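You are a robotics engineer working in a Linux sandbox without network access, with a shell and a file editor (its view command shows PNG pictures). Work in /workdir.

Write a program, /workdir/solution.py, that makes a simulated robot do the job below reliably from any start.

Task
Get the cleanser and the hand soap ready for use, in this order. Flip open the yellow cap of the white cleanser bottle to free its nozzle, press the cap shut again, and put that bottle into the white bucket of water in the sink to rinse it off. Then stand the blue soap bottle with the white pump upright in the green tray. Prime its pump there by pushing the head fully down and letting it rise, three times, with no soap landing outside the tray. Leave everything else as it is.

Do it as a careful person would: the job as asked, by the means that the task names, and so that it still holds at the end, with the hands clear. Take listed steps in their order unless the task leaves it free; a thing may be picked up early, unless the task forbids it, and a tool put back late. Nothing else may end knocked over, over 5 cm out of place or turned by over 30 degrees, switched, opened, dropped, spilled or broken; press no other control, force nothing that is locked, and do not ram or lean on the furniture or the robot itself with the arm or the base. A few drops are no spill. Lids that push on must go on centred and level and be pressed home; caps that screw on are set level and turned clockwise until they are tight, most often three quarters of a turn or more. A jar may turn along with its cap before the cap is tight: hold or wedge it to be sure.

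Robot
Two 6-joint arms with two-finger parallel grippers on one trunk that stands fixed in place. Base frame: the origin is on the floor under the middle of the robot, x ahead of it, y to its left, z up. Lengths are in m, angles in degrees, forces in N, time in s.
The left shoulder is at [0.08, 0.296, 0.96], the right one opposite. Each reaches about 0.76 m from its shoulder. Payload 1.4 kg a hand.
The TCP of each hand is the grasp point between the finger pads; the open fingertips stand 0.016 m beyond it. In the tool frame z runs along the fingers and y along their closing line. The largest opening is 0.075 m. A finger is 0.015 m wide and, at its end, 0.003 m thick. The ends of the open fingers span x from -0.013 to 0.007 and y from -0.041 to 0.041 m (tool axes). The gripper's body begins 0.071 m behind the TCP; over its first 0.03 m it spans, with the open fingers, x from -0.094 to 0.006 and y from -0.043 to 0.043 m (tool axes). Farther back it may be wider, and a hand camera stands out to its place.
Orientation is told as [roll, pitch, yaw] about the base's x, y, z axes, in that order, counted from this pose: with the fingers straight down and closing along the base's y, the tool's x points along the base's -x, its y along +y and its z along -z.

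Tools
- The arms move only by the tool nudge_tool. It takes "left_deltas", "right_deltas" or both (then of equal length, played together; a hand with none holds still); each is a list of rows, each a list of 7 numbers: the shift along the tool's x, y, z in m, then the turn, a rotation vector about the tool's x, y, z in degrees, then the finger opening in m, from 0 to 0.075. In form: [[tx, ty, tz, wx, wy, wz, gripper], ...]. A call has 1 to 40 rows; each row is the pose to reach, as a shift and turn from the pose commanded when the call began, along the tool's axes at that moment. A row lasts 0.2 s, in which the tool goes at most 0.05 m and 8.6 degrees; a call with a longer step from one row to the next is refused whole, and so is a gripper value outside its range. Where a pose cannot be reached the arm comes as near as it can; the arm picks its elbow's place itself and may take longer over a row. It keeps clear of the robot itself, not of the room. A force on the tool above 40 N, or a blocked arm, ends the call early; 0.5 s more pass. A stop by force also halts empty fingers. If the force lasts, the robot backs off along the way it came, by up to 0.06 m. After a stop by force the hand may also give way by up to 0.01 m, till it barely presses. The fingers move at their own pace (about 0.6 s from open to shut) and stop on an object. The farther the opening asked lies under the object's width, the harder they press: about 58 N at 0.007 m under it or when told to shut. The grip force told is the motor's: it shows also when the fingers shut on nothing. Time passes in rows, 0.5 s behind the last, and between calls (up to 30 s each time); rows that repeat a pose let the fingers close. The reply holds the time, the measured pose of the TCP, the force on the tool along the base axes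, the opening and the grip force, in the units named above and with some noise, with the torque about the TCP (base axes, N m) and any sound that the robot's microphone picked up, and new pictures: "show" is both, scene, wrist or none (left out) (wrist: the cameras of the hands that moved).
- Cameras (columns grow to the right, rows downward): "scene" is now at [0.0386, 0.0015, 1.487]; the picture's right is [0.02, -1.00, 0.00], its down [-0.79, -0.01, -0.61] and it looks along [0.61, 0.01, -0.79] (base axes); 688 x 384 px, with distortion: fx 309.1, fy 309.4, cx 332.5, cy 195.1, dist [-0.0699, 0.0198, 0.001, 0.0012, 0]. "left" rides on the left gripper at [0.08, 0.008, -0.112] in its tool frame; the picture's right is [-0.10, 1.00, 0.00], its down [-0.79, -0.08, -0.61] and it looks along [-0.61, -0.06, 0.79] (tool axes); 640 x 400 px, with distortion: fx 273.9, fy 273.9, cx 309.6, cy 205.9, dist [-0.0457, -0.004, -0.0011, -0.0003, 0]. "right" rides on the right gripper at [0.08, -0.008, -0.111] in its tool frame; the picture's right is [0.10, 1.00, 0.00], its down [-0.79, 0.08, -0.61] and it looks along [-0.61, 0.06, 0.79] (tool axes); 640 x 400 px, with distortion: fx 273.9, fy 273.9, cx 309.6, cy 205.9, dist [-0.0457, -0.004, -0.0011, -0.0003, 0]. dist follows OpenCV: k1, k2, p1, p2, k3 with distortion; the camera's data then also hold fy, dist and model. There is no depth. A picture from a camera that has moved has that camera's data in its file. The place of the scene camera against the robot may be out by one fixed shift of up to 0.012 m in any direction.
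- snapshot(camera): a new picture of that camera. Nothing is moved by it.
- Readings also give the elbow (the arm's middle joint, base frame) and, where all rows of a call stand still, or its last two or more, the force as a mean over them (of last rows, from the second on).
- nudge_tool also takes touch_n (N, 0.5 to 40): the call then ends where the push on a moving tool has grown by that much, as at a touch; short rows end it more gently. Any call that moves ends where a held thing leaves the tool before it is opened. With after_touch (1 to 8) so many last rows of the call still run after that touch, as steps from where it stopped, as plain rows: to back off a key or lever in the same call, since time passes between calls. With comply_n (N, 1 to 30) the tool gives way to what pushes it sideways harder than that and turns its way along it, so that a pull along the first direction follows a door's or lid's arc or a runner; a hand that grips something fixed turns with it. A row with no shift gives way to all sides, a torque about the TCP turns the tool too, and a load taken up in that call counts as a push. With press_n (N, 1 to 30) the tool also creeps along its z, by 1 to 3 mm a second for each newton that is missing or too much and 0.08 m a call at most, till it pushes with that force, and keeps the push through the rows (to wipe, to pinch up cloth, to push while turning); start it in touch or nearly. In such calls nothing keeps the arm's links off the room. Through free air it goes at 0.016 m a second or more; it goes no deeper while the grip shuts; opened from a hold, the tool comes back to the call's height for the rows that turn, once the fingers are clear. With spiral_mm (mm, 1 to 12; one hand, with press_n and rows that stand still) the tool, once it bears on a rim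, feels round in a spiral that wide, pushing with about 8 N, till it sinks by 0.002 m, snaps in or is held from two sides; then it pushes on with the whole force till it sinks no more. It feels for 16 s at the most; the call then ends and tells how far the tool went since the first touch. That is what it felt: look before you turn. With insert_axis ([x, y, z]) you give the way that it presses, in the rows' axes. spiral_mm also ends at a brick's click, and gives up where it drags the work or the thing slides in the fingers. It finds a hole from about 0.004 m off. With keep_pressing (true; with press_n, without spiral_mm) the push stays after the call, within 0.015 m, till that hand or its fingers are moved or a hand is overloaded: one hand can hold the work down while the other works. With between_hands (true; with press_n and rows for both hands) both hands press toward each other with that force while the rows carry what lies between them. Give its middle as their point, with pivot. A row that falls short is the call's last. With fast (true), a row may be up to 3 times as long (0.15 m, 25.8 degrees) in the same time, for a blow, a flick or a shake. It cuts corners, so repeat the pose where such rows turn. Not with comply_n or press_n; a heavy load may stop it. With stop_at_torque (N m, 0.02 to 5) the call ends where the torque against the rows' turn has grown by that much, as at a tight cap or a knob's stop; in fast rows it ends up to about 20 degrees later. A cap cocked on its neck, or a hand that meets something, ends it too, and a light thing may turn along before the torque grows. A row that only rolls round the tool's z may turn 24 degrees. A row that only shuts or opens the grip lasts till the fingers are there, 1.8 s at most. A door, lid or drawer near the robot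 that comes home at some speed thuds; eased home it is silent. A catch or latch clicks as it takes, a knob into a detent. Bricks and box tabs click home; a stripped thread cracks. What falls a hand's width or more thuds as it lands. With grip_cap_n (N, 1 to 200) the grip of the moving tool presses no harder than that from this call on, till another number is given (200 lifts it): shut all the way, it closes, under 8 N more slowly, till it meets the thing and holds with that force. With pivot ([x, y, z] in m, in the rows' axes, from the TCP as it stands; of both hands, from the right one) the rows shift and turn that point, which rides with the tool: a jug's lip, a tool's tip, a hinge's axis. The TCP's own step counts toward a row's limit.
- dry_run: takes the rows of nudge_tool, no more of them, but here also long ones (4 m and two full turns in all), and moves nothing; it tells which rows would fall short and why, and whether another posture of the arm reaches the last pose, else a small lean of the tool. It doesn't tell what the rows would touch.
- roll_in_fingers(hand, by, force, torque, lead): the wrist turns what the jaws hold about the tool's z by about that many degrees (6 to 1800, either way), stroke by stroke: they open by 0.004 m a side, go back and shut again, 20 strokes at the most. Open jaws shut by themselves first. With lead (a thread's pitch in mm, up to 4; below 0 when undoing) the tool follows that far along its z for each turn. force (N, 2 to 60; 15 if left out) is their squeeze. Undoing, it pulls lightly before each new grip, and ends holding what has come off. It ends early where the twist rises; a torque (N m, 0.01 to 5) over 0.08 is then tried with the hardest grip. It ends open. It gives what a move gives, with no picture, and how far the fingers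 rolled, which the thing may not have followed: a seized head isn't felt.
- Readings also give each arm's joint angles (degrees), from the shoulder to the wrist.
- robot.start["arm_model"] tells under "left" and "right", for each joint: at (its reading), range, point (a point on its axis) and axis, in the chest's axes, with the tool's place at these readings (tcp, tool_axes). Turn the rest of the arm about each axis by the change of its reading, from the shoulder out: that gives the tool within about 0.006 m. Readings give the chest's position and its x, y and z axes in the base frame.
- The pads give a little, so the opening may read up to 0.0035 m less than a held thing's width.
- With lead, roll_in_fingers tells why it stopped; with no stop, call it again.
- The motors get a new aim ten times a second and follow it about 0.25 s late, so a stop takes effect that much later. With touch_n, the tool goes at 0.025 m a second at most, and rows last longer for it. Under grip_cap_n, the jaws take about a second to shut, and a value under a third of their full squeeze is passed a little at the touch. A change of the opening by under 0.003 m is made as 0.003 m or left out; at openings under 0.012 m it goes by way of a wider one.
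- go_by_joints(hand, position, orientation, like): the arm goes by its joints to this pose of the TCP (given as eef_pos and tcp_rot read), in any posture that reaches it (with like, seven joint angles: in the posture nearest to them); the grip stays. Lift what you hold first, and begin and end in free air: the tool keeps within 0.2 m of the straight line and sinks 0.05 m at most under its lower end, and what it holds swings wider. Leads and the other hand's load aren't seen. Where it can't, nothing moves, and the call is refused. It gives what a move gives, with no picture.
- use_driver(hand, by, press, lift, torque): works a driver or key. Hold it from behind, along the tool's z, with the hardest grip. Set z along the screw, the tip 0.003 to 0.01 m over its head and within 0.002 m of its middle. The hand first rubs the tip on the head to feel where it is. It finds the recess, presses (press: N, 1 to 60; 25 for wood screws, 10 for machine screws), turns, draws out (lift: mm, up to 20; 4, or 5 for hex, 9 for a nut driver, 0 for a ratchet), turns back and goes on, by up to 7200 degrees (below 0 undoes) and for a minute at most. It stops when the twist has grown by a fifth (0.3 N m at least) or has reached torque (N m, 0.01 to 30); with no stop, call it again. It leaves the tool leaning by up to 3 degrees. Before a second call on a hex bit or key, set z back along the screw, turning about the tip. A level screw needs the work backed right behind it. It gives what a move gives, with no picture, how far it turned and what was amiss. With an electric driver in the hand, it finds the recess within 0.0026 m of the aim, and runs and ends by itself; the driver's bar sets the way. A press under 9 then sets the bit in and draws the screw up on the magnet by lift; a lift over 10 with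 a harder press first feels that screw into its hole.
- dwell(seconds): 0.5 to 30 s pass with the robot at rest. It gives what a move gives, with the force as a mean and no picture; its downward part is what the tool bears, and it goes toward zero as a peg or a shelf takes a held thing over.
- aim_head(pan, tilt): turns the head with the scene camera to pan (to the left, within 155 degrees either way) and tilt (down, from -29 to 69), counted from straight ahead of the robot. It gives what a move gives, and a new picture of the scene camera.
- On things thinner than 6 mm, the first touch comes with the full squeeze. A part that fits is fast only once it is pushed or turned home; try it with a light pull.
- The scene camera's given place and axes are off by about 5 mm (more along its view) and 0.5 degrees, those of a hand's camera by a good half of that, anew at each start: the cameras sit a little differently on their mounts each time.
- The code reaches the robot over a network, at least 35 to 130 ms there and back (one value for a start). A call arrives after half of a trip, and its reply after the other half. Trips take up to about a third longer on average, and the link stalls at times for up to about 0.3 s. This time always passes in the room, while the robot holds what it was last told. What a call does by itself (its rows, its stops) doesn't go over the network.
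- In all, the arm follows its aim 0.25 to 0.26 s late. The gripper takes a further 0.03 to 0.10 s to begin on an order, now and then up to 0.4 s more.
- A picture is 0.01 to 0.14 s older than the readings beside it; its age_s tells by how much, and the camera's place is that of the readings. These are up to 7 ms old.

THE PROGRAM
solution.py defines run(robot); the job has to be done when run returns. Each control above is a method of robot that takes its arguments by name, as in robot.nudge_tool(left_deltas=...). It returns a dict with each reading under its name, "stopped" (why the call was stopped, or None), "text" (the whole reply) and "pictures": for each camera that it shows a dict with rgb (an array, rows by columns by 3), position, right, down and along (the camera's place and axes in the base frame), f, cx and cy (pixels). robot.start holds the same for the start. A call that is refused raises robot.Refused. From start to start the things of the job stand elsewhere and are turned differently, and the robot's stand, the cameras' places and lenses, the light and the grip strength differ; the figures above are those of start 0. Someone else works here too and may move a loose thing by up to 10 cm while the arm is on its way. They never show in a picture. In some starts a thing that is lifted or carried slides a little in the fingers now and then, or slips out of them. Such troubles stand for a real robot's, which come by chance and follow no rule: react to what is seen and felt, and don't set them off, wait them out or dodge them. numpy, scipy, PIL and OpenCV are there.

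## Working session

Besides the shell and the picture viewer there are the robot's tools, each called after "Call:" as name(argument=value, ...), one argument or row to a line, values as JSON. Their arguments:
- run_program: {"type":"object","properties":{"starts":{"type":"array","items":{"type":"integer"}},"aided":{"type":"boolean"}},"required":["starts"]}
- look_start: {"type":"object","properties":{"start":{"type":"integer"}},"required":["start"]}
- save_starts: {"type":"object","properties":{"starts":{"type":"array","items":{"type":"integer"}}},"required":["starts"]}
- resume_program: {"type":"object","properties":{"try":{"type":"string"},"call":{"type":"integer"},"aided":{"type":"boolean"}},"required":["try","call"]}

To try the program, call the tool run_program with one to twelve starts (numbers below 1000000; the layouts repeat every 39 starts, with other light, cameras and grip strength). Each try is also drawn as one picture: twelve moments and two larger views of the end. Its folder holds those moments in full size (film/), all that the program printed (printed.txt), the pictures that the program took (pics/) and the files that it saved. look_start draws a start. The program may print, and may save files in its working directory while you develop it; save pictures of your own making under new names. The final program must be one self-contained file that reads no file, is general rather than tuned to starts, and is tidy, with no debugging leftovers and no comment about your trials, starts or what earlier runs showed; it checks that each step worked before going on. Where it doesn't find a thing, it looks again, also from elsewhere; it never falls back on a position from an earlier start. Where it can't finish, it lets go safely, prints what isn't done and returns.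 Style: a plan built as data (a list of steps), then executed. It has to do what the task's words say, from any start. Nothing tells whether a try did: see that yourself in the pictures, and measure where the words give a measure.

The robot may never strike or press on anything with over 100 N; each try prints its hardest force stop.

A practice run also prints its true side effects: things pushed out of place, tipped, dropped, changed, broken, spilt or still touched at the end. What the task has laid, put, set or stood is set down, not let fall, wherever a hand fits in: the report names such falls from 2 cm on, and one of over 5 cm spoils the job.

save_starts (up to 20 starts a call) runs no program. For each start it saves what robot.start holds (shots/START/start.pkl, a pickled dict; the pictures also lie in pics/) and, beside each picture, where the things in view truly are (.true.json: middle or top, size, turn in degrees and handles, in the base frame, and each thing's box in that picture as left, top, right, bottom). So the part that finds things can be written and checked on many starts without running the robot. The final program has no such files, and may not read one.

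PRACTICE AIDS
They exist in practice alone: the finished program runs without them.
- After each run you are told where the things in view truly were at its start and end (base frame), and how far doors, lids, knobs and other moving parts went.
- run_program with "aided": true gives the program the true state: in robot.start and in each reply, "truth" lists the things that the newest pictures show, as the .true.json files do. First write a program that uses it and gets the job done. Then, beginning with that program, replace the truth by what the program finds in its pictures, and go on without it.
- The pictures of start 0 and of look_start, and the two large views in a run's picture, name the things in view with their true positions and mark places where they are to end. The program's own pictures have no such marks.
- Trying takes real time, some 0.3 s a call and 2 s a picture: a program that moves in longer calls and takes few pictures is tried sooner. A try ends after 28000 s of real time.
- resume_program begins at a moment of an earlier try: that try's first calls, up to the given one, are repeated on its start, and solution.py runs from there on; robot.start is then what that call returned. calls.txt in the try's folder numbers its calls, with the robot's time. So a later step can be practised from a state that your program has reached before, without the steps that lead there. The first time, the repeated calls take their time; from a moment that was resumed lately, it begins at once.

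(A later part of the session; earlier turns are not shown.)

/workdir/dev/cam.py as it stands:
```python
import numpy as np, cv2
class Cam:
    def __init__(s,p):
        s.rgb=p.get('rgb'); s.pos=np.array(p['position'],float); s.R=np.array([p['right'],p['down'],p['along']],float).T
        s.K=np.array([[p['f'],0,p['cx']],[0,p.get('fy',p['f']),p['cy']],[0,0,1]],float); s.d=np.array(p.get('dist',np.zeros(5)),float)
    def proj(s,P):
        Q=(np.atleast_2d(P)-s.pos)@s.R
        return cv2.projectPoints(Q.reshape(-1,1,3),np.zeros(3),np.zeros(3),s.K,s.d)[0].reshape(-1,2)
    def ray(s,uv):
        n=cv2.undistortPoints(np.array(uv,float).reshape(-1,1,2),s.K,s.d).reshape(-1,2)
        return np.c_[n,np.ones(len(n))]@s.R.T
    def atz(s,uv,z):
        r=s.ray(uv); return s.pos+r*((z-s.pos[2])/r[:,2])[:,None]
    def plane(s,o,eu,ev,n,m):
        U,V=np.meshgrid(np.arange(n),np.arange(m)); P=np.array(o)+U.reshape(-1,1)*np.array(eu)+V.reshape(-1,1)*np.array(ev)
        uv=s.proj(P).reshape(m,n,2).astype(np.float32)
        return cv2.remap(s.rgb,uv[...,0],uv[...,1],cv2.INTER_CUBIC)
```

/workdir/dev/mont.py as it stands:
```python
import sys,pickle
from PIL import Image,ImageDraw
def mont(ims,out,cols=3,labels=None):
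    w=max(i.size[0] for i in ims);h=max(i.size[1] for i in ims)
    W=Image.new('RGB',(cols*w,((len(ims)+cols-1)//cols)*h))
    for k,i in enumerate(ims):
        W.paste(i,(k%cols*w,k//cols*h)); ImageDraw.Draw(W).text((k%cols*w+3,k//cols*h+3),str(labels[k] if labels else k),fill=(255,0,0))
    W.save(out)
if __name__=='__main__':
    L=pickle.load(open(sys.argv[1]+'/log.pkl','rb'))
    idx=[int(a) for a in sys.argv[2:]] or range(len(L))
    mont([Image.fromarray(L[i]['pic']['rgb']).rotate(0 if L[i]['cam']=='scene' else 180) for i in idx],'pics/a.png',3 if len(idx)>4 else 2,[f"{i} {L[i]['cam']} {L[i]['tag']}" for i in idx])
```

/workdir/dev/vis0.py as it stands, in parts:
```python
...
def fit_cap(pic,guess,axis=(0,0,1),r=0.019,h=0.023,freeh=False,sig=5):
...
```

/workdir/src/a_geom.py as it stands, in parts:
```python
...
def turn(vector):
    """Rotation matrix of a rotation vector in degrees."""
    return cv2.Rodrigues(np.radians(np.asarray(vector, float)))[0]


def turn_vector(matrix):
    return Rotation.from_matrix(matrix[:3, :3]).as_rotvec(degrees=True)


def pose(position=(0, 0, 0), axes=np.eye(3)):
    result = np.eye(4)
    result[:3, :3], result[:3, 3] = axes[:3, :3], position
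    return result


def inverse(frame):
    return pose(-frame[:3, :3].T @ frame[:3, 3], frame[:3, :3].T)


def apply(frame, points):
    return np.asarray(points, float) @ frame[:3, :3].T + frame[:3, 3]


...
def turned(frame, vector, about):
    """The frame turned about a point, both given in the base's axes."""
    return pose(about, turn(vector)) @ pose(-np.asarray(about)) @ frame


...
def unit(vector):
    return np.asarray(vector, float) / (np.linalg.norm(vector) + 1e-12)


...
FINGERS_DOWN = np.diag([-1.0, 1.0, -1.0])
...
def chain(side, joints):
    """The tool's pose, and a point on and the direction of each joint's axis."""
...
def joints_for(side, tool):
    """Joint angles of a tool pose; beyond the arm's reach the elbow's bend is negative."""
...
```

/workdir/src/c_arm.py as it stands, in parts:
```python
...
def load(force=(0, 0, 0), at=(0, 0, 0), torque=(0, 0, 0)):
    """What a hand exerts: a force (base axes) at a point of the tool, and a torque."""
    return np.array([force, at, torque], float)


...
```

View /workdir/pics/a.png

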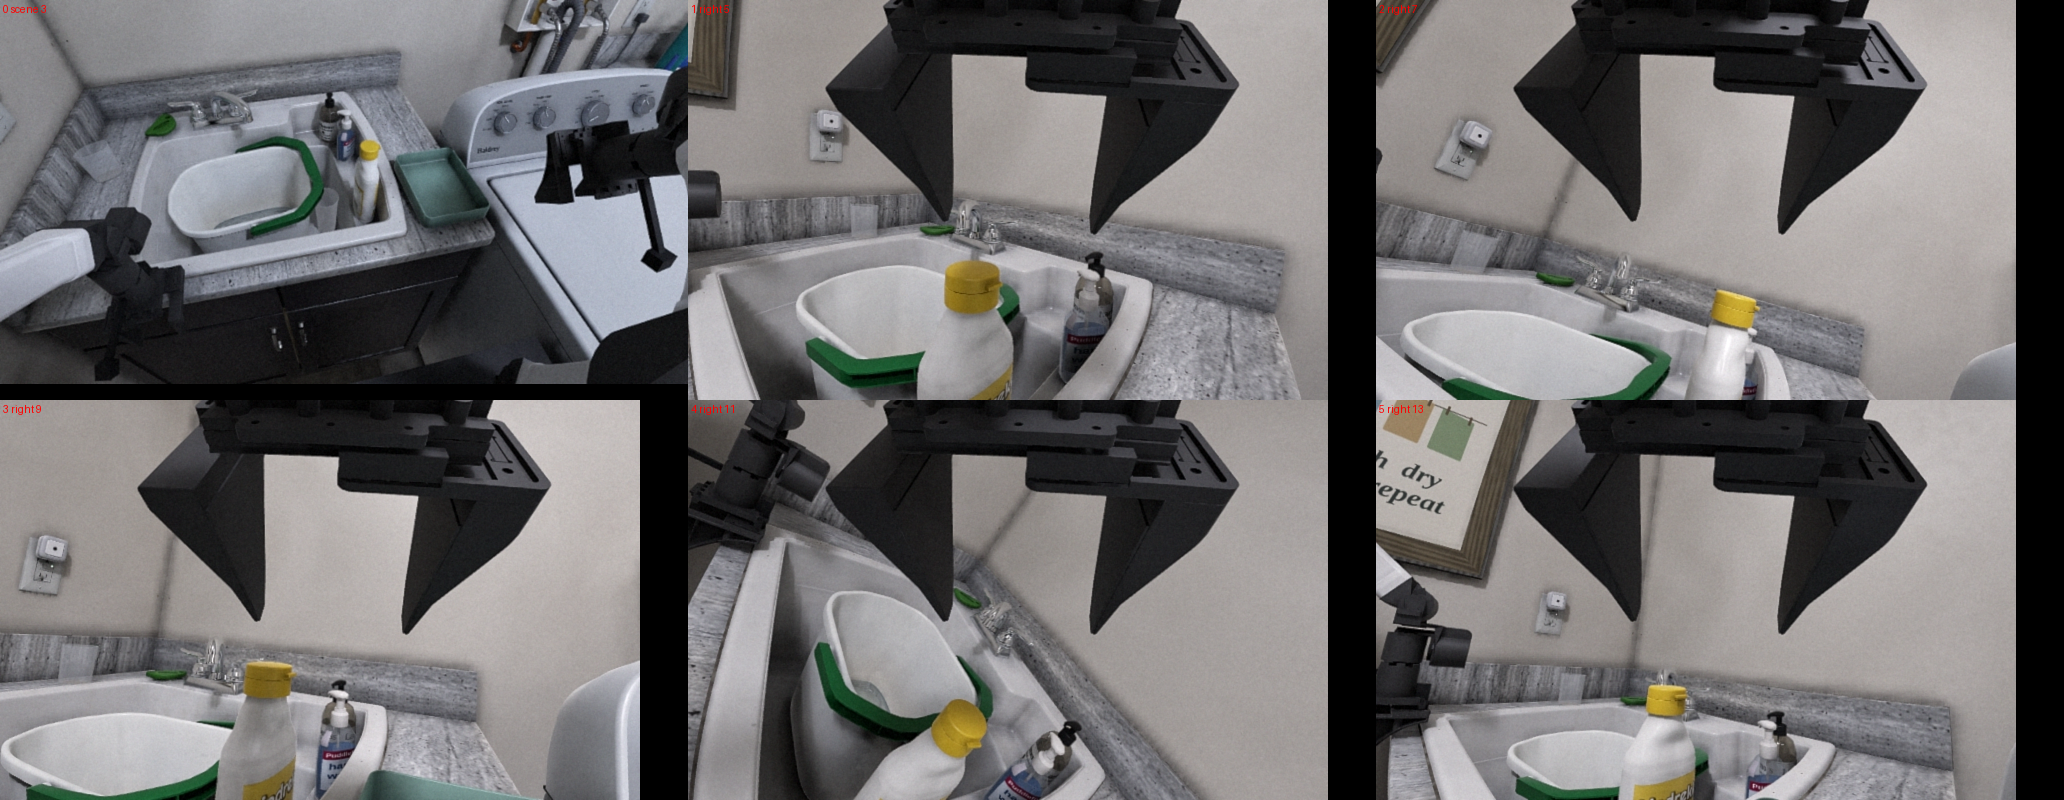

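```bash
cd /workdir && cat > dev/cal.py <<'E'
import sys,pickle,time; sys.path[:0]=['src','dev']
from a_geom import *
from cam import Cam
from vis0 import fit_cap
np.set_printoptions(precision=2,suppress=True,linewidth=200)
def rd(s):
    return pose(s['right_eef_pos'],Rotation.from_euler('xyz',s['right_tcp_rot'],degrees=True).as_matrix()@FINGERS_DOWN)
for st in (6,4,12,1):
    L=pickle.load(open(f'runs/010_start{st}/log.pkl','rb'))
    c=np.array([t for t in L[0]['truth'] if t['name']=='cream cleanser flip lid'][0]['centre'])+[0,0,.005]
    L=L[1:]; cams=[Cam(l['pic']) for l in L]; T=[rd(l['state']) for l in L]; Q=[joints_for('right',t) for t in T]
    C=[pose(k.pos,k.R) for k in cams]; M=[inverse(t)@k for t,k in zip(T,C)]
    print(st,'mount spread',np.std([m[:3,3]*1000 for m in M],0),np.std([turn_vector(inverse(M[0])@m) for m in M],0))
    caps=[apply(inverse(k),fit_cap(l['pic'],c,r=.0194,sig=1)['p']) for l,k in zip(L,C)]
    g=np.array([cv2.cvtColor(l['pic']['rgb'],cv2.COLOR_RGB2GRAY) for l in L]); mask=(~ndi.binary_dilation(np.percentile(g,85,axis=0)<75,iterations=8)).astype(np.uint8)
    sift=cv2.SIFT_create(contrastThreshold=0.02); F=[]
    for im,k in zip(g,cams):
        kp,d=sift.detectAndCompute(im,mask); r=k.ray([p.pt for p in kp])@k.R; F.append((r/np.linalg.norm(r,axis=1)[:,None],d))
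    P=[]; bf=cv2.BFMatcher()
    for i in range(len(L)):
        for j in range(i):
            m=[a for a,b in bf.knnMatch(F[i][1],F[j][1],k=2) if a.distance<.7*b.distance]
            if len(m)<15: continue
            a=F[i][0][[x.queryIdx for x in m]]; b=F[j][0][[x.trainIdx for x in m]]
            E,inl=cv2.findEssentialMat(a[:,:2]/a[:,2:],b[:,:2]/b[:,2:],np.eye(3),cv2.RANSAC,.999,1/274)
            inl=inl.ravel()>0
            if inl.sum()>=12: P.append((i,j,a[inl],b[inl]))
    print(len(P),sum(len(p[2]) for p in P))
    pickle.dump((c,Q,M,caps,P),open(f'/tmp/cal{st}.pkl','wb'))
E
time python3 dev/cal.py
cat > dev/cal2.py <<'E'
import sys,pickle,time; sys.path[:0]=['src','dev']
from a_geom import *
np.set_printoptions(precision=2,suppress=True,linewidth=200)
def grav(q):
    t,P,D=chain('right',q); ms=[((P[1]+P[2])/2,1.2,2),((P[2]+P[3])/2,1.0,3),((P[3]+P[4])/2,.45,4),(P[4],.4,5),(apply(t,[-.035,0,-.09]),.7,6)]
    tq=np.zeros(6)
    for p,m,n in ms: tq[:n]+=(np.cross(p-P[:n],[0,0,-9.8*m])*D[:n]).sum(1)
    return tq
for st in (6,4,12,1):
    c,Q,M,caps,P=pickle.load(open(f'/tmp/cal{st}.pkl','rb')); G=np.array([grav(q) for q in Q])
    I=np.concatenate([[p[0]]*len(p[2]) for p in P]);J=np.concatenate([[p[1]]*len(p[2]) for p in P]);A=np.vstack([p[2] for p in P]);B=np.vstack([p[3] for p in P])
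    def poses(x): return np.array([chain('right',q+x[:6]+x[12:18]*g)[0]@pose(x[6:9]/1000,turn(x[9:12]))@m for q,m,g in zip(Q,M,G)])
    def parts(x):
        C=poses(x); a=np.einsum('nij,nj->ni',C[I,:3,:3],A); b=np.einsum('nij,nj->ni',C[J,:3,:3],B); t=C[I,:3,3]-C[J,:3,3]
        na=np.cross(t,a);nb=np.cross(t,b); e=(na*b).sum(1)/np.sqrt((na**2).sum(1)+(nb**2).sum(1))*274
        d=np.array([apply(inverse(k),c)-p*(1+x[18]/100) for k,p in zip(C,caps)])*1000
        u=np.array([unit(p) for p in caps]); al=(d*u).sum(1)
        return e,d-u*al[:,None],al
    print(st)
    for name,sg in (('none',[1e-3]*18+[3]),('joint',[3]*6+[1e-3]*12+[3]),('tool',[1e-3]*6+[10]*6+[1e-3]*6+[3]),('joint+mount',[3]*6+[3]*3+[.5]*3+[1e-3]*6+[3]),('all',[3]*6+[3]*3+[.5]*3+[2]*6+[3])):
        def res(x):
            e,l,a=parts(x); return np.r_[e/.5,l.ravel()/.7,a/3,x/sg]
        s=least_squares(res,np.zeros(19),loss='soft_l1',x_scale=sg); e,l,a=parts(s.x)
        print('  ',name,'epi %.2f lat %.2f along %.2f'%(np.median(abs(e)),np.sqrt((l**2).sum(1).mean()),a.std()),s.x[:6],s.x[6:12],s.x[12:])
E
time python3 dev/cal2.py
```

```text
6 mount spread [0.19 0.23 0.18] [0.05 0.06 0.05]
231 19855
4 mount spread [0.25 0.17 0.15] [0.06 0.05 0.04]
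231 15349
12 mount spread [0.17 0.21 0.17] [0.04 0.04 0.03]
231 23948
1 mount spread [0.15 0.16 0.17] [0.03 0.04 0.04]
231 19861
6
   none epi 0.28 lat 14.14 along 7.79 [-0.    0.    0.    4.1   1.71  0.  ] [-0.   -0.    0.    0.2  -0.    1.67] [-0.    0.02  0.08  0.12 -0.   -0.    8.01]
   joint epi 0.27 lat 8.63 along 4.49 [-1.23  0.62 -0.97  4.73  1.85  1.9 ] [-0.   -0.    0.    0.41  0.    0.  ] [ 0.   -0.    0.11  0.   -0.   -0.    8.16]
   tool epi 0.26 lat 14.14 along 7.64 [-0.    0.    0.    4.18  1.78  0.  ] [-1.79  0.43  1.15  0.31  0.11  1.84] [0.   0.02 0.07 0.16 0.   0.   7.36]
   joint+mount epi 0.25 lat 7.89 along 4.16 [-1.21  0.74 -1.14  4.85  1.86  1.88] [-2.37 -0.34  1.02  0.4   0.2   0.05] [ 0.    0.    0.11  0.   -0.   -0.    7.44]
   all epi 0.25 lat 7.24 along 3.91 [-1.23  1.01 -1.8   5.03  1.85  1.88] [-2.08 -0.2   1.19  0.41  0.2   0.05] [ 0.   -0.01  0.16 -0.04 -0.04 -0.22  7.18]
4
   none epi 0.33 lat 6.79 along 1.88 [ 0.    0.    0.    0.32 -0.16  0.26] [ 0.    0.   -0.   -0.28  0.04  0.  ] [-0.    0.05  0.08  0.2   0.    0.    1.91]
   joint epi 0.33 lat 5.00 along 1.61 [ 0.06  0.43 -0.94  1.24 -0.12  0.35] [ 0.    0.   -0.   -0.25  0.05 -0.  ] [0.   0.03 0.09 0.01 0.   0.   2.  ]
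   tool epi 0.34 lat 8.51 along 2.27 [-0.    0.    0.    0.34 -0.03  0.  ] [ 2.3   2.08 -2.99 -0.06  0.02  0.46] [ 0.    0.04  0.11  0.   -0.    0.    3.18]
   joint+mount epi 0.33 lat 7.07 along 1.79 [-0.13  0.51 -0.72  1.   -0.12  0.4 ] [ 1.85  1.81 -2.88 -0.08  0.05 -0.02] [-0.    0.03  0.08  0.   -0.    0.    3.05]
   all epi 0.33 lat 4.32 along 1.58 [-0.02  0.93 -1.65  1.22 -0.2   0.35] [ 1.48  1.75 -4.36 -0.11  0.04 -0.02] [-0.    0.02  0.13 -0.02 -0.51  1.9   3.19]
12
   none epi 0.27 lat 10.48 along 2.64 [-0.    0.32  0.    1.2   1.23 -0.  ] [ 0.    0.   -0.   -0.23 -0.17 -1.71] [ 0.    0.03  0.02  0.5   0.81 -0.    0.41]
   joint epi 0.28 lat 10.78 along 2.59 [-0.11  1.17 -0.67  1.46  1.27 -1.74] [ 0.    0.   -0.   -0.36 -0.12 -0.  ] [ 0.   -0.    0.02  0.36  0.61 -0.   -0.43]
   tool epi 0.27 lat 8.42 along 3.00 [-0.    0.    0.    1.99  1.19  0.  ] [-3.01  5.79 -8.93  0.23 -0.05 -1.68] [-0.    0.05  0.    0.11  0.    0.    3.79]
   joint+mount epi 0.25 lat 6.45 along 2.11 [-0.71  0.58 -0.43  2.29  1.25 -1.51] [-3.58  7.43 -9.22  0.3   0.02 -0.1 ] [ 0.    0.04  0.    0.    0.   -0.    3.5 ]
   all epi 0.24 lat 8.19 along 2.29 [-0.67  0.07  0.39  1.97  1.24 -1.53] [-3.22  7.17 -7.55  0.27 -0.02 -0.1 ] [ 0.    0.05 -0.05  0.22  0.44 -0.61  3.4 ]
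1
   none epi 0.28 lat 7.17 along 2.31 [-0.    0.16  0.    0.98  0.86 -0.  ] [ 0.    0.   -0.    0.04 -0.01 -0.  ] [0.   0.03 0.   0.49 0.31 0.   0.15]
   joint epi 0.28 lat 4.95 along 2.03 [-0.26  1.7  -2.39  2.07  0.9  -0.04] [ 0.  0. -0.  0. -0. -0.] [ 0.   -0.02  0.11  0.12  0.    0.   -1.04]
   tool epi 0.26 lat 8.00 along 2.85 [-0.    0.    0.    1.38  0.84  0.  ] [ 1.6   2.72 -7.71  0.31 -0.15  0.04] [0.   0.04 0.01 0.19 0.   0.   3.23]
   joint+mount epi 0.25 lat 6.99 along 1.95 [-0.59  1.   -1.13  1.84  0.92  0.12] [ 1.78  2.79 -7.41  0.33 -0.09 -0.04] [-0.    0.01  0.06  0.   -0.    0.    2.24]
   all epi 0.24 lat 6.45 along 1.90 [-0.57  1.06 -1.53  1.95  0.91  0.11] [ 1.37  2.65 -7.26  0.31 -0.07 -0.04] [0.   0.01 0.1  0.03 0.11 2.8  2.17]
real	0m16.407s
user	0m22.667s
sys	0m0.665s

real	0m57.756s
user	1m45.162s
sys	0m0.380s
```

```bash
cd /workdir && cat > dev/cal3.py <<'E'
import sys,pickle,time; sys.path[:0]=['src','dev']
from a_geom import *
from scipy.sparse import lil_matrix
np.set_printoptions(precision=2,suppress=True,linewidth=200)
for st in map(int,sys.argv[1:]):
    c,Q,M,caps,P=pickle.load(open(f'/tmp/cal{st}.pkl','rb')); n=len(Q)
    P=[(p[0],p[1],p[2][::4],p[3][::4]) for p in P]
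    I=np.concatenate([[p[0]]*len(p[2]) for p in P]);J=np.concatenate([[p[1]]*len(p[2]) for p in P]);A=np.vstack([p[2] for p in P]);B=np.vstack([p[3] for p in P])
    m0=M[0]
    def poses(x): return np.array([chain('right',q+x[:6]+x[7+6*i:13+6*i])[0]@m0 for i,q in enumerate(Q)])
    def parts(x):
        C=poses(x); a=np.einsum('nij,nj->ni',C[I,:3,:3],A); b=np.einsum('nij,nj->ni',C[J,:3,:3],B); t=C[I,:3,3]-C[J,:3,3]
        na=np.cross(t,a);nb=np.cross(t,b); e=(na*b).sum(1)/np.sqrt((na**2).sum(1)+(nb**2).sum(1))*274
        d=np.array([apply(inverse(k),c)-p*(1+x[6]/100) for k,p in zip(C,caps)])*1000
        u=np.array([unit(p) for p in caps]); al=(d*u).sum(1)
        return e,d-u*al[:,None],al
    def res(x):
        e,l,a=parts(x); return np.r_[np.arctan(e/.7)*.7/.5,l.ravel()/.7,a/3,x[:7]/3,x[7:]/1.]
    s=least_squares(res,np.zeros(7+6*n),max_nfev=25); e,l,a=parts(s.x)
    print(st,'epi %.2f lat %.2f along %.2f'%(np.median(abs(e)),np.sqrt((l**2).sum(1).mean()),a.std()),s.x[:7])
    for i in range(n): print(Q[i].round(),s.x[:6]+s.x[7+6*i:13+6*i],np.linalg.norm(l[i]).round(1),a[i].round(1),np.sign(Q[i]-Q[i-1]))
E
time python3 dev/cal3.py 6 12
```

```text
6 epi 0.09 lat 0.48 along 2.14 [-1.42  1.28 -0.02  1.94  1.9   2.2   5.24]
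[ 17. -88.  90.  19.  -7.   3.] [-1.49  1.96 -0.42  1.92  1.85  2.01] 0.2 2.1 [-1. -1.  1. -1.  1. -1.]
[-11. -69.  38.  69.  38. -28.] [-1.58  1.4  -0.71  2.39  2.45  2.65] 0.5 -1.5 [-1.  1. -1.  1.  1. -1.]
[ -4. -89.  84.  36.  17. -10.] [-1.72  1.48  0.36  1.47  2.2   2.44] 0.2 0.4 [ 1. -1.  1. -1. -1.  1.]
[ 11. -75.  47.  66.   3. -46.] [-1.64  1.   -0.43  2.56  2.06  2.14] 0.7 1.2 [ 1.  1. -1.  1. -1. -1.]
[-20. -83.  74.  50.  51. -34.] [-1.44  1.52  0.21  1.    2.39  3.13] 0.3 -1.5 [-1. -1.  1. -1.  1.  1.]
[-14. -79.  50.  73.  46. -63.] [-1.96  1.   -0.34  2.34  2.63  2.65] 0.1 -2.3 [ 1.  1. -1.  1. -1. -1.]
[  2. -96.  75.  50.  21. -11.] [-1.53  0.41  1.06  1.83  1.87  2.34] 0.2 -3.1 [ 1. -1.  1. -1. -1.  1.]
[ -4. -84.  56.  66.  23.   6.] [-1.35  0.26  0.98  2.07  2.03  2.44] 0.1 -1.6 [-1.  1. -1.  1.  1.  1.]
[ -5. -75.  68.  53.  50. -38.] [-1.32  1.72 -0.51  1.45  1.97  2.99] 0.4 0.7 [-1.  1.  1. -1.  1. -1.]
[ 18. -80.  62.  65. -28.  55.] [-1.21  0.71  0.61  2.17  1.72  2.22] 0.2 -0.8 [ 1. -1. -1.  1. -1.  1.]
[  0. -78.  71.  37.  12.  -8.] [-1.34  1.85 -0.88  2.4   1.94  2.45] 0.8 -0.9 [-1.  1.  1. -1.  1. -1.]
[  13. -106.   98.   24.   -0.   -0.] [-1.38  0.95  1.16  1.24  1.75  2.16] 0.6 0.4 [ 1. -1.  1. -1. -1.  1.]
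[ 20. -81.  70.  37. -11.   5.] [-1.5   1.57 -0.5   2.33  1.85  1.84] 0.3 -0.1 [ 1.  1. -1.  1. -1.  1.]
[ 25. -91.  82.  43. -38.  29.] [-1.34  1.01  0.68  1.69  1.73  1.9 ] 0.5 0.2 [ 1. -1.  1.  1. -1.  1.]
[ 27. -98.  87.  34. -33.  13.] [-1.25  0.82  1.01  1.47  1.55  1.8 ] 0.4 1.3 [ 1. -1.  1. -1.  1. -1.]
[ 10. -72.  42.  75.   4. -51.] [-1.31  1.19 -0.74  2.68  1.86  2.16] 0.4 -0.4 [-1.  1. -1.  1.  1. -1.]
[ 19. -95.  87.  41. -23.  14.] [-1.44  0.89  1.    1.55  1.8   2.01] 0.3 -0.5 [ 1. -1.  1. -1. -1.  1.]
[ 10. -96.  99.  14.  11. -10.] [-1.19  1.91 -0.08  1.53  1.68  2.24] 0.5 4.4 [-1. -1.  1. -1.  1. -1.]
[ 13. -68.  52.  48.  -9.   6.] [-1.45  2.05 -1.71  3.06  1.81  2.04] 0.5 -0.1 [ 1.  1. -1.  1. -1.  1.]
[  2. -85.  67.  48.  18. -20.] [-1.4   1.15  0.06  2.13  2.01  2.33] 0.2 -1.1 [-1. -1.  1. -1.  1. -1.]
[ 47. -79.  73.  50. -64.  42.] [-1.33  1.83 -0.17  0.92  1.09  0.93] 0.8 7.0 [ 1.  1.  1.  1. -1.  1.]
[ 24. -64.  43.  60. -41.  35.] [-1.3   1.67 -1.21  2.78  1.69  1.77] 0.9 -0.5 [-1.  1. -1.  1.  1. -1.]
12 epi 0.06 lat 0.44 along 1.33 [-0.24  0.57 -1.66  2.69  1.64 -1.68  1.12]
[ -2. -63.  38.  73.  26. -27.] [-0.45  0.99 -2.62  3.25  1.73 -1.58] 0.3 0.7 [-1.  1. -1.  1.  1. -1.]
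[  20. -111.  107.   25.  -11.   -5.] [ 0.02  0.27 -1.15  2.52  1.32 -1.56] 0.2 0.3 [ 1. -1.  1. -1. -1.  1.]
[ -4. -93.  88.  36.  18. -10.] [-0.08  0.48 -1.51  2.67  1.62 -1.29] 0.2 0.2 [-1.  1. -1.  1.  1. -1.]
[ 11. -79.  51.  66.   3. -46.] [-0.27 -0.12 -0.42  2.1   1.75 -1.51] 0.4 3.1 [ 1.  1. -1.  1. -1. -1.]
[-22. -87.  78.  51.  52. -35.] [-0.55  0.67 -1.6   2.84  2.21 -1.66] 0.1 0.3 [-1. -1.  1. -1.  1.  1.]
[-15. -83.  55.  73.  46. -64.] [-1.23  0.13 -0.7   2.65  2.39 -2.05] 0.1 0.3 [ 1.  1. -1.  1. -1. -1.]
[   2. -100.   79.   50.   21.  -11.] [-0.7   0.36 -1.38  2.67  2.   -1.62] 0.2 -3.6 [ 1. -1.  1. -1. -1.  1.]
[ -5. -88.  60.  65.  23.   6.] [-0.37  1.02 -2.56  3.1   1.9  -1.63] 0.7 -1.3 [-1.  1. -1.  1.  1.  1.]
[ -6. -80.  74.  51.  50. -38.] [-0.91  0.35 -1.6   3.37  2.07 -2.11] 0.2 -0.3 [-1.  1.  1. -1.  1. -1.]
[ 19. -84.  66.  65. -28.  55.] [-0.61  1.28 -2.93  2.91  1.94 -2.16] 0.5 -0.5 [ 1. -1. -1.  1. -1.  1.]
[  0. -82.  76.  37.  12.  -8.] [ 0.01  0.66 -2.01  3.13  1.63 -1.35] 0.8 -1.8 [-1.  1.  1. -1.  1. -1.]
[  13. -111.  101.   25.    0.   -0.] [-0.06  0.29 -1.33  2.75  1.44 -1.49] 0.8 -0.3 [ 1. -1.  1. -1. -1.  1.]
[ 21. -85.  75.  36. -12.   6.] [-0.08  0.38 -1.34  2.49  1.44 -1.68] 0.6 -0.9 [ 1.  1. -1.  1. -1.  1.]
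[ 26. -95.  86.  43. -40.  30.] [-0.11  0.95 -1.89  2.3   1.49 -1.88] 0.3 0.4 [ 1. -1.  1.  1. -1.  1.]
[  28. -102.   89.   36.  -34.   13.] [ 0.07  0.58 -1.54  2.5   1.24 -1.66] 0.1 0.8 [ 1. -1.  1. -1.  1. -1.]
[ 10. -76.  48.  74.   4. -50.] [ 0.12  0.07 -0.86  2.38  1.44 -1.59] 0.7 1.7 [-1.  1. -1.  1.  1. -1.]
[ 20. -99.  90.  42. -24.  14.] [ 0.01  0.69 -1.73  2.71  1.4  -1.53] 0.3 0.3 [ 1. -1.  1. -1. -1.  1.]
[  11. -100.  103.   14.   10.  -10.] [-0.   -0.06 -0.9   2.62  1.46 -1.44] 0.5 1.8 [-1. -1.  1. -1.  1. -1.]
[ 14. -73.  58.  46. -10.   6.] [-0.11  0.92 -2.44  3.2   1.59 -1.57] 0.4 0.5 [ 1.  1. -1.  1. -1.  1.]
[  2. -90.  71.  48.  18. -20.] [-0.1   0.23 -1.07  2.42  1.62 -1.34] 0.3 0.5 [-1. -1.  1.  1.  1. -1.]
[ 49. -82.  76.  53. -66.  45.] [-0.09  0.85 -1.68  1.62  1.16 -2.55] 0.2 -1.3 [ 1.  1.  1.  1. -1.  1.]
[ 25. -69.  50.  58. -41.  36.] [ 0.08  1.58 -3.39  3.19  1.57 -1.92] 0.4 0.5 [-1.  1. -1.  1.  1. -1.]
real	0m12.500s
user	0m17.867s
sys	0m0.120s
```

```bash
cd /workdir && python3 - <<'E'
s=open('dev/cal3.py').read()
s=s[:s.index("    for i in range(n): print")]+'''    C=poses(s.x); out=[]
    for i in range(n):
        T=chain('right',Q[i])[0]; W=C[i]@inverse(m0); out.append((T,W,Q[i]))
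    pickle.dump(out,open(f'/tmp/err{st}.pkl','wb'))
    for T,W,q in sorted(out,key=lambda o:o[0][2,3]):
        print(T[:3,3].round(2),q.round(),'dp',((W-T)[:3,3]*1000).round(1),'tool',turn_vector(inverse(T)@W).round(1),'base',turn_vector(W@inverse(T)).round(1))
'''
open('dev/cal3.py','w').write(s)
E
time python3 dev/cal3.py 6 12 4 1 > /tmp/o; head -46 /tmp/o
```

```text
6 epi 0.09 lat 0.48 along 2.14 [-1.42  1.28 -0.02  1.94  1.9   2.2   5.24]
[ 0.52 -0.23  1.08] [ -5. -75.  68.  53.  50. -38.] dp [-2.1 -4.8 -9.6] tool [-1.4  0.1  5.7] base [ 3.2  4.7 -1.4]
[ 0.53 -0.18  1.08] [ 17. -88.  90.  19.  -7.   3.] dp [  2.2  -5.4 -19.6] tool [-0.2  3.5  2.2] base [ 1.6  3.8 -0.6]
[ 0.57 -0.27  1.09] [  0. -78.  71.  37.  12.  -8.] dp [ -1.6  -4.5 -16. ] tool [-1.2  3.   3.9] base [ 3.1  3.9 -1. ]
[ 0.52 -0.29  1.09] [ -4. -89.  84.  36.  17. -10.] dp [ -3.1  -5.4 -17.3] tool [-1.2  2.7  4.4] base [ 3.5  3.8 -1.1]
[ 0.51 -0.19  1.1 ] [ 10. -96.  99.  14.  11. -10.] dp [  1.2  -2.9 -19.6] tool [-1.1  3.1  3.3] base [ 1.9  4.2 -0.3]
[ 0.45 -0.09  1.1 ] [ 47. -79.  73.  50. -64.  42.] dp [  6.6  -4.2 -15.2] tool [ 1.2  1.6 -1. ] base [-0.5  2.  -0.9]
[ 0.47 -0.22  1.1 ] [ 19. -95.  87.  41. -23.  14.] dp [ -2.5  -5.1 -19. ] tool [0.3 3.5 1.5] base [ 1.6  3.4 -1. ]
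[ 0.5  -0.34  1.1 ] [-20. -83.  74.  50.  51. -34.] dp [ -3.6  -3.3 -10.7] tool [-1.6  0.1  5.9] base [ 4.7  3.7 -1. ]
[ 0.48 -0.2   1.11] [ 25. -91.  82.  43. -38.  29.] dp [ -0.5  -5.3 -17.8] tool [1.  3.1 0.5] base [ 1.1  2.9 -0.8]
[ 0.59 -0.2   1.11] [ 13. -68.  52.  48.  -9.   6.] dp [  0.9  -6.9 -15.8] tool [-0.2  3.5  2.4] base [ 1.9  3.6 -1.1]
[ 0.5  -0.2   1.11] [ 18. -80.  62.  65. -28.  55.] dp [ -4.2  -5.1 -14.9] tool [2.4 2.7 1.5] base [ 1.7  3.2 -1.6]
[ 0.57 -0.17  1.12] [ 24. -64.  43.  60. -41.  35.] dp [  1.8  -6.5 -15. ] tool [1.2 2.9 0.3] base [ 1.1  2.8 -0.9]
[ 0.54 -0.15  1.13] [ 20. -81.  70.  37. -11.   5.] dp [  1.7  -6.3 -17.5] tool [-0.1  3.5  1.9] base [ 1.3  3.7 -0.7]
[ 0.46 -0.21  1.14] [  13. -106.   98.   24.   -0.   -0.] dp [ -0.7  -3.5 -20.5] tool [-0.4  3.3  2.6] base [ 1.8  3.8 -0.4]
[ 0.53 -0.24  1.14] [ 10. -72.  42.  75.   4. -51.] dp [ -4.9  -5.  -12.6] tool [-2.9  1.2  3.4] base [ 2.3  3.7 -1.6]
[ 0.47 -0.19  1.15] [ 27. -98.  87.  34. -33.  13.] dp [  0.7  -4.1 -18.9] tool [0.3 3.1 0.5] base [ 0.8  3.  -0.5]
[ 0.53 -0.25  1.15] [  2. -85.  67.  48.  18. -20.] dp [ -3.2  -4.1 -15.5] tool [-1.7  2.5  4.1] base [ 2.8  4.2 -0.8]
[ 0.47 -0.23  1.16] [  2. -96.  75.  50.  21. -11.] dp [ -5.7  -4.3 -15. ] tool [-1.   2.6  4.3] base [ 2.7  4.2 -1.1]
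[ 0.54 -0.23  1.16] [ 11. -75.  47.  66.   3. -46.] dp [ -3.7  -7.3 -13.9] tool [-2.7  1.6  3.4] base [ 2.3  3.8 -1.4]
[ 0.49 -0.26  1.17] [ -4. -84.  56.  66.  23.   6.] dp [ -7.4  -2.3 -11.1] tool [-0.6  2.8  4.6] base [ 3.4  4.  -1.2]
[ 0.55 -0.31  1.17] [-11. -69.  38.  69.  38. -28.] dp [ -4.5  -4.8 -10.1] tool [-1.9  1.   5.4] base [ 4.1  4.  -1. ]
[ 0.5  -0.31  1.18] [-14. -79.  50.  73.  46. -63.] dp [-6.2 -6.2 -8.3] tool [-1.5 -0.6  5.8] base [ 4.3  4.  -1.4]
12 epi 0.06 lat 0.44 along 1.33 [-0.24  0.57 -1.66  2.69  1.64 -1.68  1.12]
[ 0.5  -0.23  1.08] [ -6. -80.  74.  51.  50. -38.] dp [-5.1 -2.6  4. ] tool [-1.6 -0.3 -0. ] base [0.6 0.4 1.5]
[ 0.55 -0.27  1.09] [  0. -82.  76.  37.  12.  -8.] dp [-3.2  3.7  0.4] tool [-1.9  1.5 -1. ] base [-0.3  1.5  2.1]
[ 0.5  -0.29  1.09] [ -4. -93.  88.  36.  18. -10.] dp [-3.2  3.3  0.2] tool [-1.8  1.2 -0.7] base [-0.1  1.2  1.9]
[ 0.43 -0.2   1.09] [  20. -111.  107.   25.  -11.   -5.] dp [-3.1  1.8 -1.5] tool [-1.5  1.5 -1.8] base [-1.5  1.5  1.8]
[ 0.43 -0.09  1.1 ] [ 49. -82.  76.  53. -66.  45.] dp [ 0.2  1.4 -0.3] tool [-0.5  1.  -3.2] base [-2.2  2.2  1.5]
[ 0.49 -0.19  1.1 ] [  11. -100.  103.   14.   10.  -10.] dp [-4.2  2.3 -1.7] tool [-1.7  1.3 -1.1] base [-1.2  1.2  1.8]
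[ 0.45 -0.22  1.1 ] [ 20. -99.  90.  42. -24.  14.] dp [-2.6  2.1 -0.6] tool [-1.   1.8 -2.2] base [-1.1  2.   2. ]
[ 0.56 -0.26  1.1 ] [ -2. -63.  38.  73.  26. -27.] dp [-4.7  0.1  2.2] tool [-1.9  0.5 -0.5] base [0.4 0.9 1.7]
[ 0.48 -0.34  1.1 ] [-22. -87.  78.  51.  52. -35.] dp [-3.6  1.7  3. ] tool [-2.  -0.4  0.1] base [0.9 0.3 1.7]
[ 0.46 -0.2   1.11] [ 26. -95.  86.  43. -40.  30.] dp [-0.3  2.  -0.7] tool [-0.7  1.6 -2.7] base [-1.4  2.1  1.9]
[ 0.48 -0.2   1.11] [ 19. -84.  66.  65. -28.  55.] dp [-1.4 -0.4  1.4] tool [ 0.2  2.  -2.3] base [-0.6  2.2  2.1]
[ 0.57 -0.2   1.11] [ 14. -73.  58.  46. -10.   6.] dp [-2.8  1.8 -0.3] tool [-1.3  1.8 -1.8] base [-0.9  1.8  2.1]
[ 0.55 -0.17  1.12] [ 25. -69.  50.  58. -41.  36.] dp [-0.8  3.7 -0.4] tool [-0.8  1.8 -2.9] base [-1.2  2.3  2.2]
[ 0.52 -0.16  1.13] [ 21. -85.  75.  36. -12.   6.] dp [-3.2  1.2 -1.5] tool [-1.2  1.6 -1.9] base [-1.4  1.4  1.9]
[ 0.44 -0.21  1.14] [  13. -111.  101.   25.    0.   -0.] dp [-3.3  1.9 -1.5] tool [-1.4  1.7 -1.5] base [-1.4  1.4  1.7]
[ 0.51 -0.24  1.14] [ 10. -76.  48.  74.   4. -50.] dp [-6.3  3.4 -0.9] tool [-2.2 -0.2 -1.6] base [-0.3  1.4  2.3]
[ 0.45 -0.19  1.15] [  28. -102.   89.   36.  -34.   13.] dp [-1.8  1.9 -0.9] tool [-1.   1.5 -2.5] base [-1.8  1.8  1.8]
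[ 0.51 -0.25  1.15] [  2. -90.  71.  48.  18. -20.] dp [-4.9  2.8 -0.9] tool [-2.   0.8 -0.8] base [-0.3  1.1  1.9]
[ 0.45 -0.23  1.16] [   2. -100.   79.   50.   21.  -11.] dp [-4.9 -0.5  0.3] tool [-1.7  1.1 -0.7] base [-0.3  1.   1.8]
[ 0.52 -0.23  1.16] [ 11. -79.  51.  66.   3. -46.] dp [-5.8  1.1 -2.2] tool [-2.2 -0.1 -1.2] base [-0.3  1.4  2. ]
[ 0.47 -0.26  1.17] [ -5. -88.  60.  65.  23.   6.] dp [-4.2  1.6  2.8] tool [-1.5  1.5 -0.8] base [0.1 0.9 2. ]
[ 0.48 -0.32  1.17] [-15. -83.  55.  73.  46. -64.] dp [-6.8 -1.6  0.7] tool [-1.3 -1.1  0.1] base [0.9 0.3 1.4]
real	0m22.343s
user	0m31.653s
sys	0m0.104s
```

```bash
cd /workdir && cat > dev/cal4.py <<'E'
import sys,pickle,time; sys.path[:0]=['src','dev']
from a_geom import *
np.set_printoptions(precision=2,suppress=True,linewidth=200)
exec(open('dev/cal2.py').read().split('for st in')[0])
for st in (6,12,4,1):
    c=pickle.load(open(f'/tmp/cal{st}.pkl','rb'))[0]; O=pickle.load(open(f'/tmp/err{st}.pkl','rb')); G=[grav(o[2]) for o in O]
    m=pose([.08,0,-.11])
    def parts(x):
        P=[];A=[]
        for (T,W,q),g in zip(O,G):
            X=chain('right',q+x[:6]+x[12:18]*g)[0]@pose(x[6:9]/1000,turn(x[9:12]))@m
            V=turned(W@m,x[18:21],c); V[:3,3]=c+(V[:3,3]-c)*(1+x[21]/100)+x[22:25]/1000
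            P.append((X-V)[:3,3]*1000);A.append(turn_vector(inverse(X)@V))
        return np.array(P),np.array(A)
    print(st); z=1e-4
    for name,sg in (('joint',[3]*6+[z]*12),('joint+mount',[3]*6+[3]*3+[.4]*3+[z]*6),('all',[3]*6+[3]*3+[.4]*3+[.3]*3+[2]*3)):
        sg=np.r_[sg,3,3,3,3,.5,.5,.5]
        def res(x):
            P,A=parts(x*sg); return np.r_[P.ravel()/.7,A.ravel()/.1,x]
        s=least_squares(res,np.zeros(25)); x=s.x*sg; P,A=parts(x)
        print('  ',name,P.std(0),A.std(0),x[:6],x[6:12],x[12:18],x[18:22])
E
time python3 dev/cal4.py
```

```text
6
   joint [1.43 0.86 1.76] [0.09 0.1  0.1 ] [-1.48  1.73 -1.3   4.13  2.01  2.1 ] [-0. -0.  0.  0. -0.  0.] [-0. -0.  0.  0. -0. -0.] [-0.15  1.2   0.08 -0.63]
   joint+mount [1.08 0.91 1.59] [0.1  0.08 0.09] [-1.34  1.7  -1.38  4.3   2.18  2.19] [-1.49 -2.15  3.86  0.19 -0.03  0.07] [-0. -0.  0.  0.  0. -0.] [-0.03  1.25  0.14 -1.98]
   all [1.15 0.9  1.18] [0.08 0.11 0.1 ] [-1.31  2.12 -4.08  4.61  2.04  2.13] [-1.44 -1.92  3.94  0.09 -0.11  0.06] [ 0.   -0.03  0.38 -0.04  0.24  0.33] [-0.12  1.23  0.17 -1.84]
12
   joint [1.82 1.51 1.1 ] [0.12 0.08 0.12] [-0.2   1.08 -2.32  3.42  1.59 -1.44] [-0.  0. -0.  0.  0. -0.] [ 0. -0.  0.  0.  0.  0.] [-0.04  0.56 -0.07 -0.52]
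   joint+mount [0.51 0.98 0.55] [0.13 0.07 0.1 ] [-0.48  1.05 -1.47  2.65  1.36 -1.45] [-3.22  4.24 -4.97  0.02 -0.03 -0.08] [ 0. -0.  0.  0.  0.  0.] [-0.22  0.56 -0.54  0.31]
   all [0.52 0.96 0.52] [0.11 0.06 0.09] [-0.45  1.12 -3.28  2.86  1.28 -1.48] [-3.29  4.35 -5.04 -0.03 -0.11 -0.09] [0.   0.01 0.25 0.06 0.54 0.66] [-0.29  0.62 -0.52  0.47]
4
   joint [0.75 0.85 0.54] [0.16 0.13 0.11] [-0.08  0.65 -0.99  1.49  0.22  0.27] [-0.  0.  0. -0.  0. -0.] [-0.  0.  0.  0.  0.  0.] [ 0.09  0.4  -0.12  0.1 ]
   joint+mount [0.6  0.84 0.44] [0.15 0.09 0.12] [-0.11  0.61 -0.84  1.44  0.    0.12] [-1.24  1.05  0.79 -0.26  0.07 -0.01] [0. 0. 0. 0. 0. 0.] [-0.07  0.52 -0.04 -0.32]
   all [0.61 0.81 0.44] [0.14 0.06 0.11] [-0.04  0.54 -2.46  1.63 -0.14  0.09] [-1.06  1.15  0.69 -0.27  0.05 -0.01] [0.   0.04 0.21 0.18 0.47 1.35] [-0.21  0.66 -0.07 -0.07]
1
   joint [0.84 1.27 0.53] [0.11 0.08 0.14] [-0.37  0.77 -1.06  2.01  1.02  0.06] [-0.  0. -0.  0. -0. -0.] [ 0. -0.  0.  0.  0.  0.] [-0.15  0.45  0.03 -0.28]
   joint+mount [0.43 1.03 0.47] [0.14 0.05 0.11] [-0.43  0.72 -0.76  1.7   1.07  0.19] [-0.35  0.57 -4.25  0.22 -0.19 -0.  ] [ 0. -0.  0.  0.  0.  0.] [-0.06  0.25 -0.21  0.85]
   all [0.43 1.02 0.44] [0.12 0.06 0.09] [-0.4   0.73 -1.93  1.76  1.    0.18] [-0.43  0.64 -4.28  0.19 -0.27 -0.01] [0.   0.01 0.16 0.16 0.59 1.5 ] [-0.12  0.3  -0.22  0.98]
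real	0m6.456s
user	0m6.618s
sys	0m0.036s
```

```bash
cd /workdir && cat > /tmp/t.py <<'E'
import sys,pickle; sys.path[:0]=['src','dev']
from a_geom import *
from cam import Cam
from mont import *
ims=[]
for st,idx in((4,[1,5,4,8,10,19]),(12,[1,4,10,11,19,22]),(6,[2,10,11,19,22,16]),(1,[1,5,10,11,19,22])):
    L=pickle.load(open(f'runs/010_start{st}/log.pkl','rb'))
    s=np.array([t for t in L[0]['truth'] if t['name']=='hand soap bottle'][0]['centre'])+[0,0,.02]
    for i in idx:
        k=Cam(L[i]['pic']); u,v=k.proj(s)[0]; r=0.11*274/np.linalg.norm(s-k.pos)
        ims.append(Image.fromarray(k.rgb).crop((u-r*.7,v-r,u+r*.7,v+r)).resize((280,400),Image.BICUBIC).rotate(180))
mont(ims,'pics/a.png',6)
E
python3 /tmp/t.py
```

```text
(no output)
```

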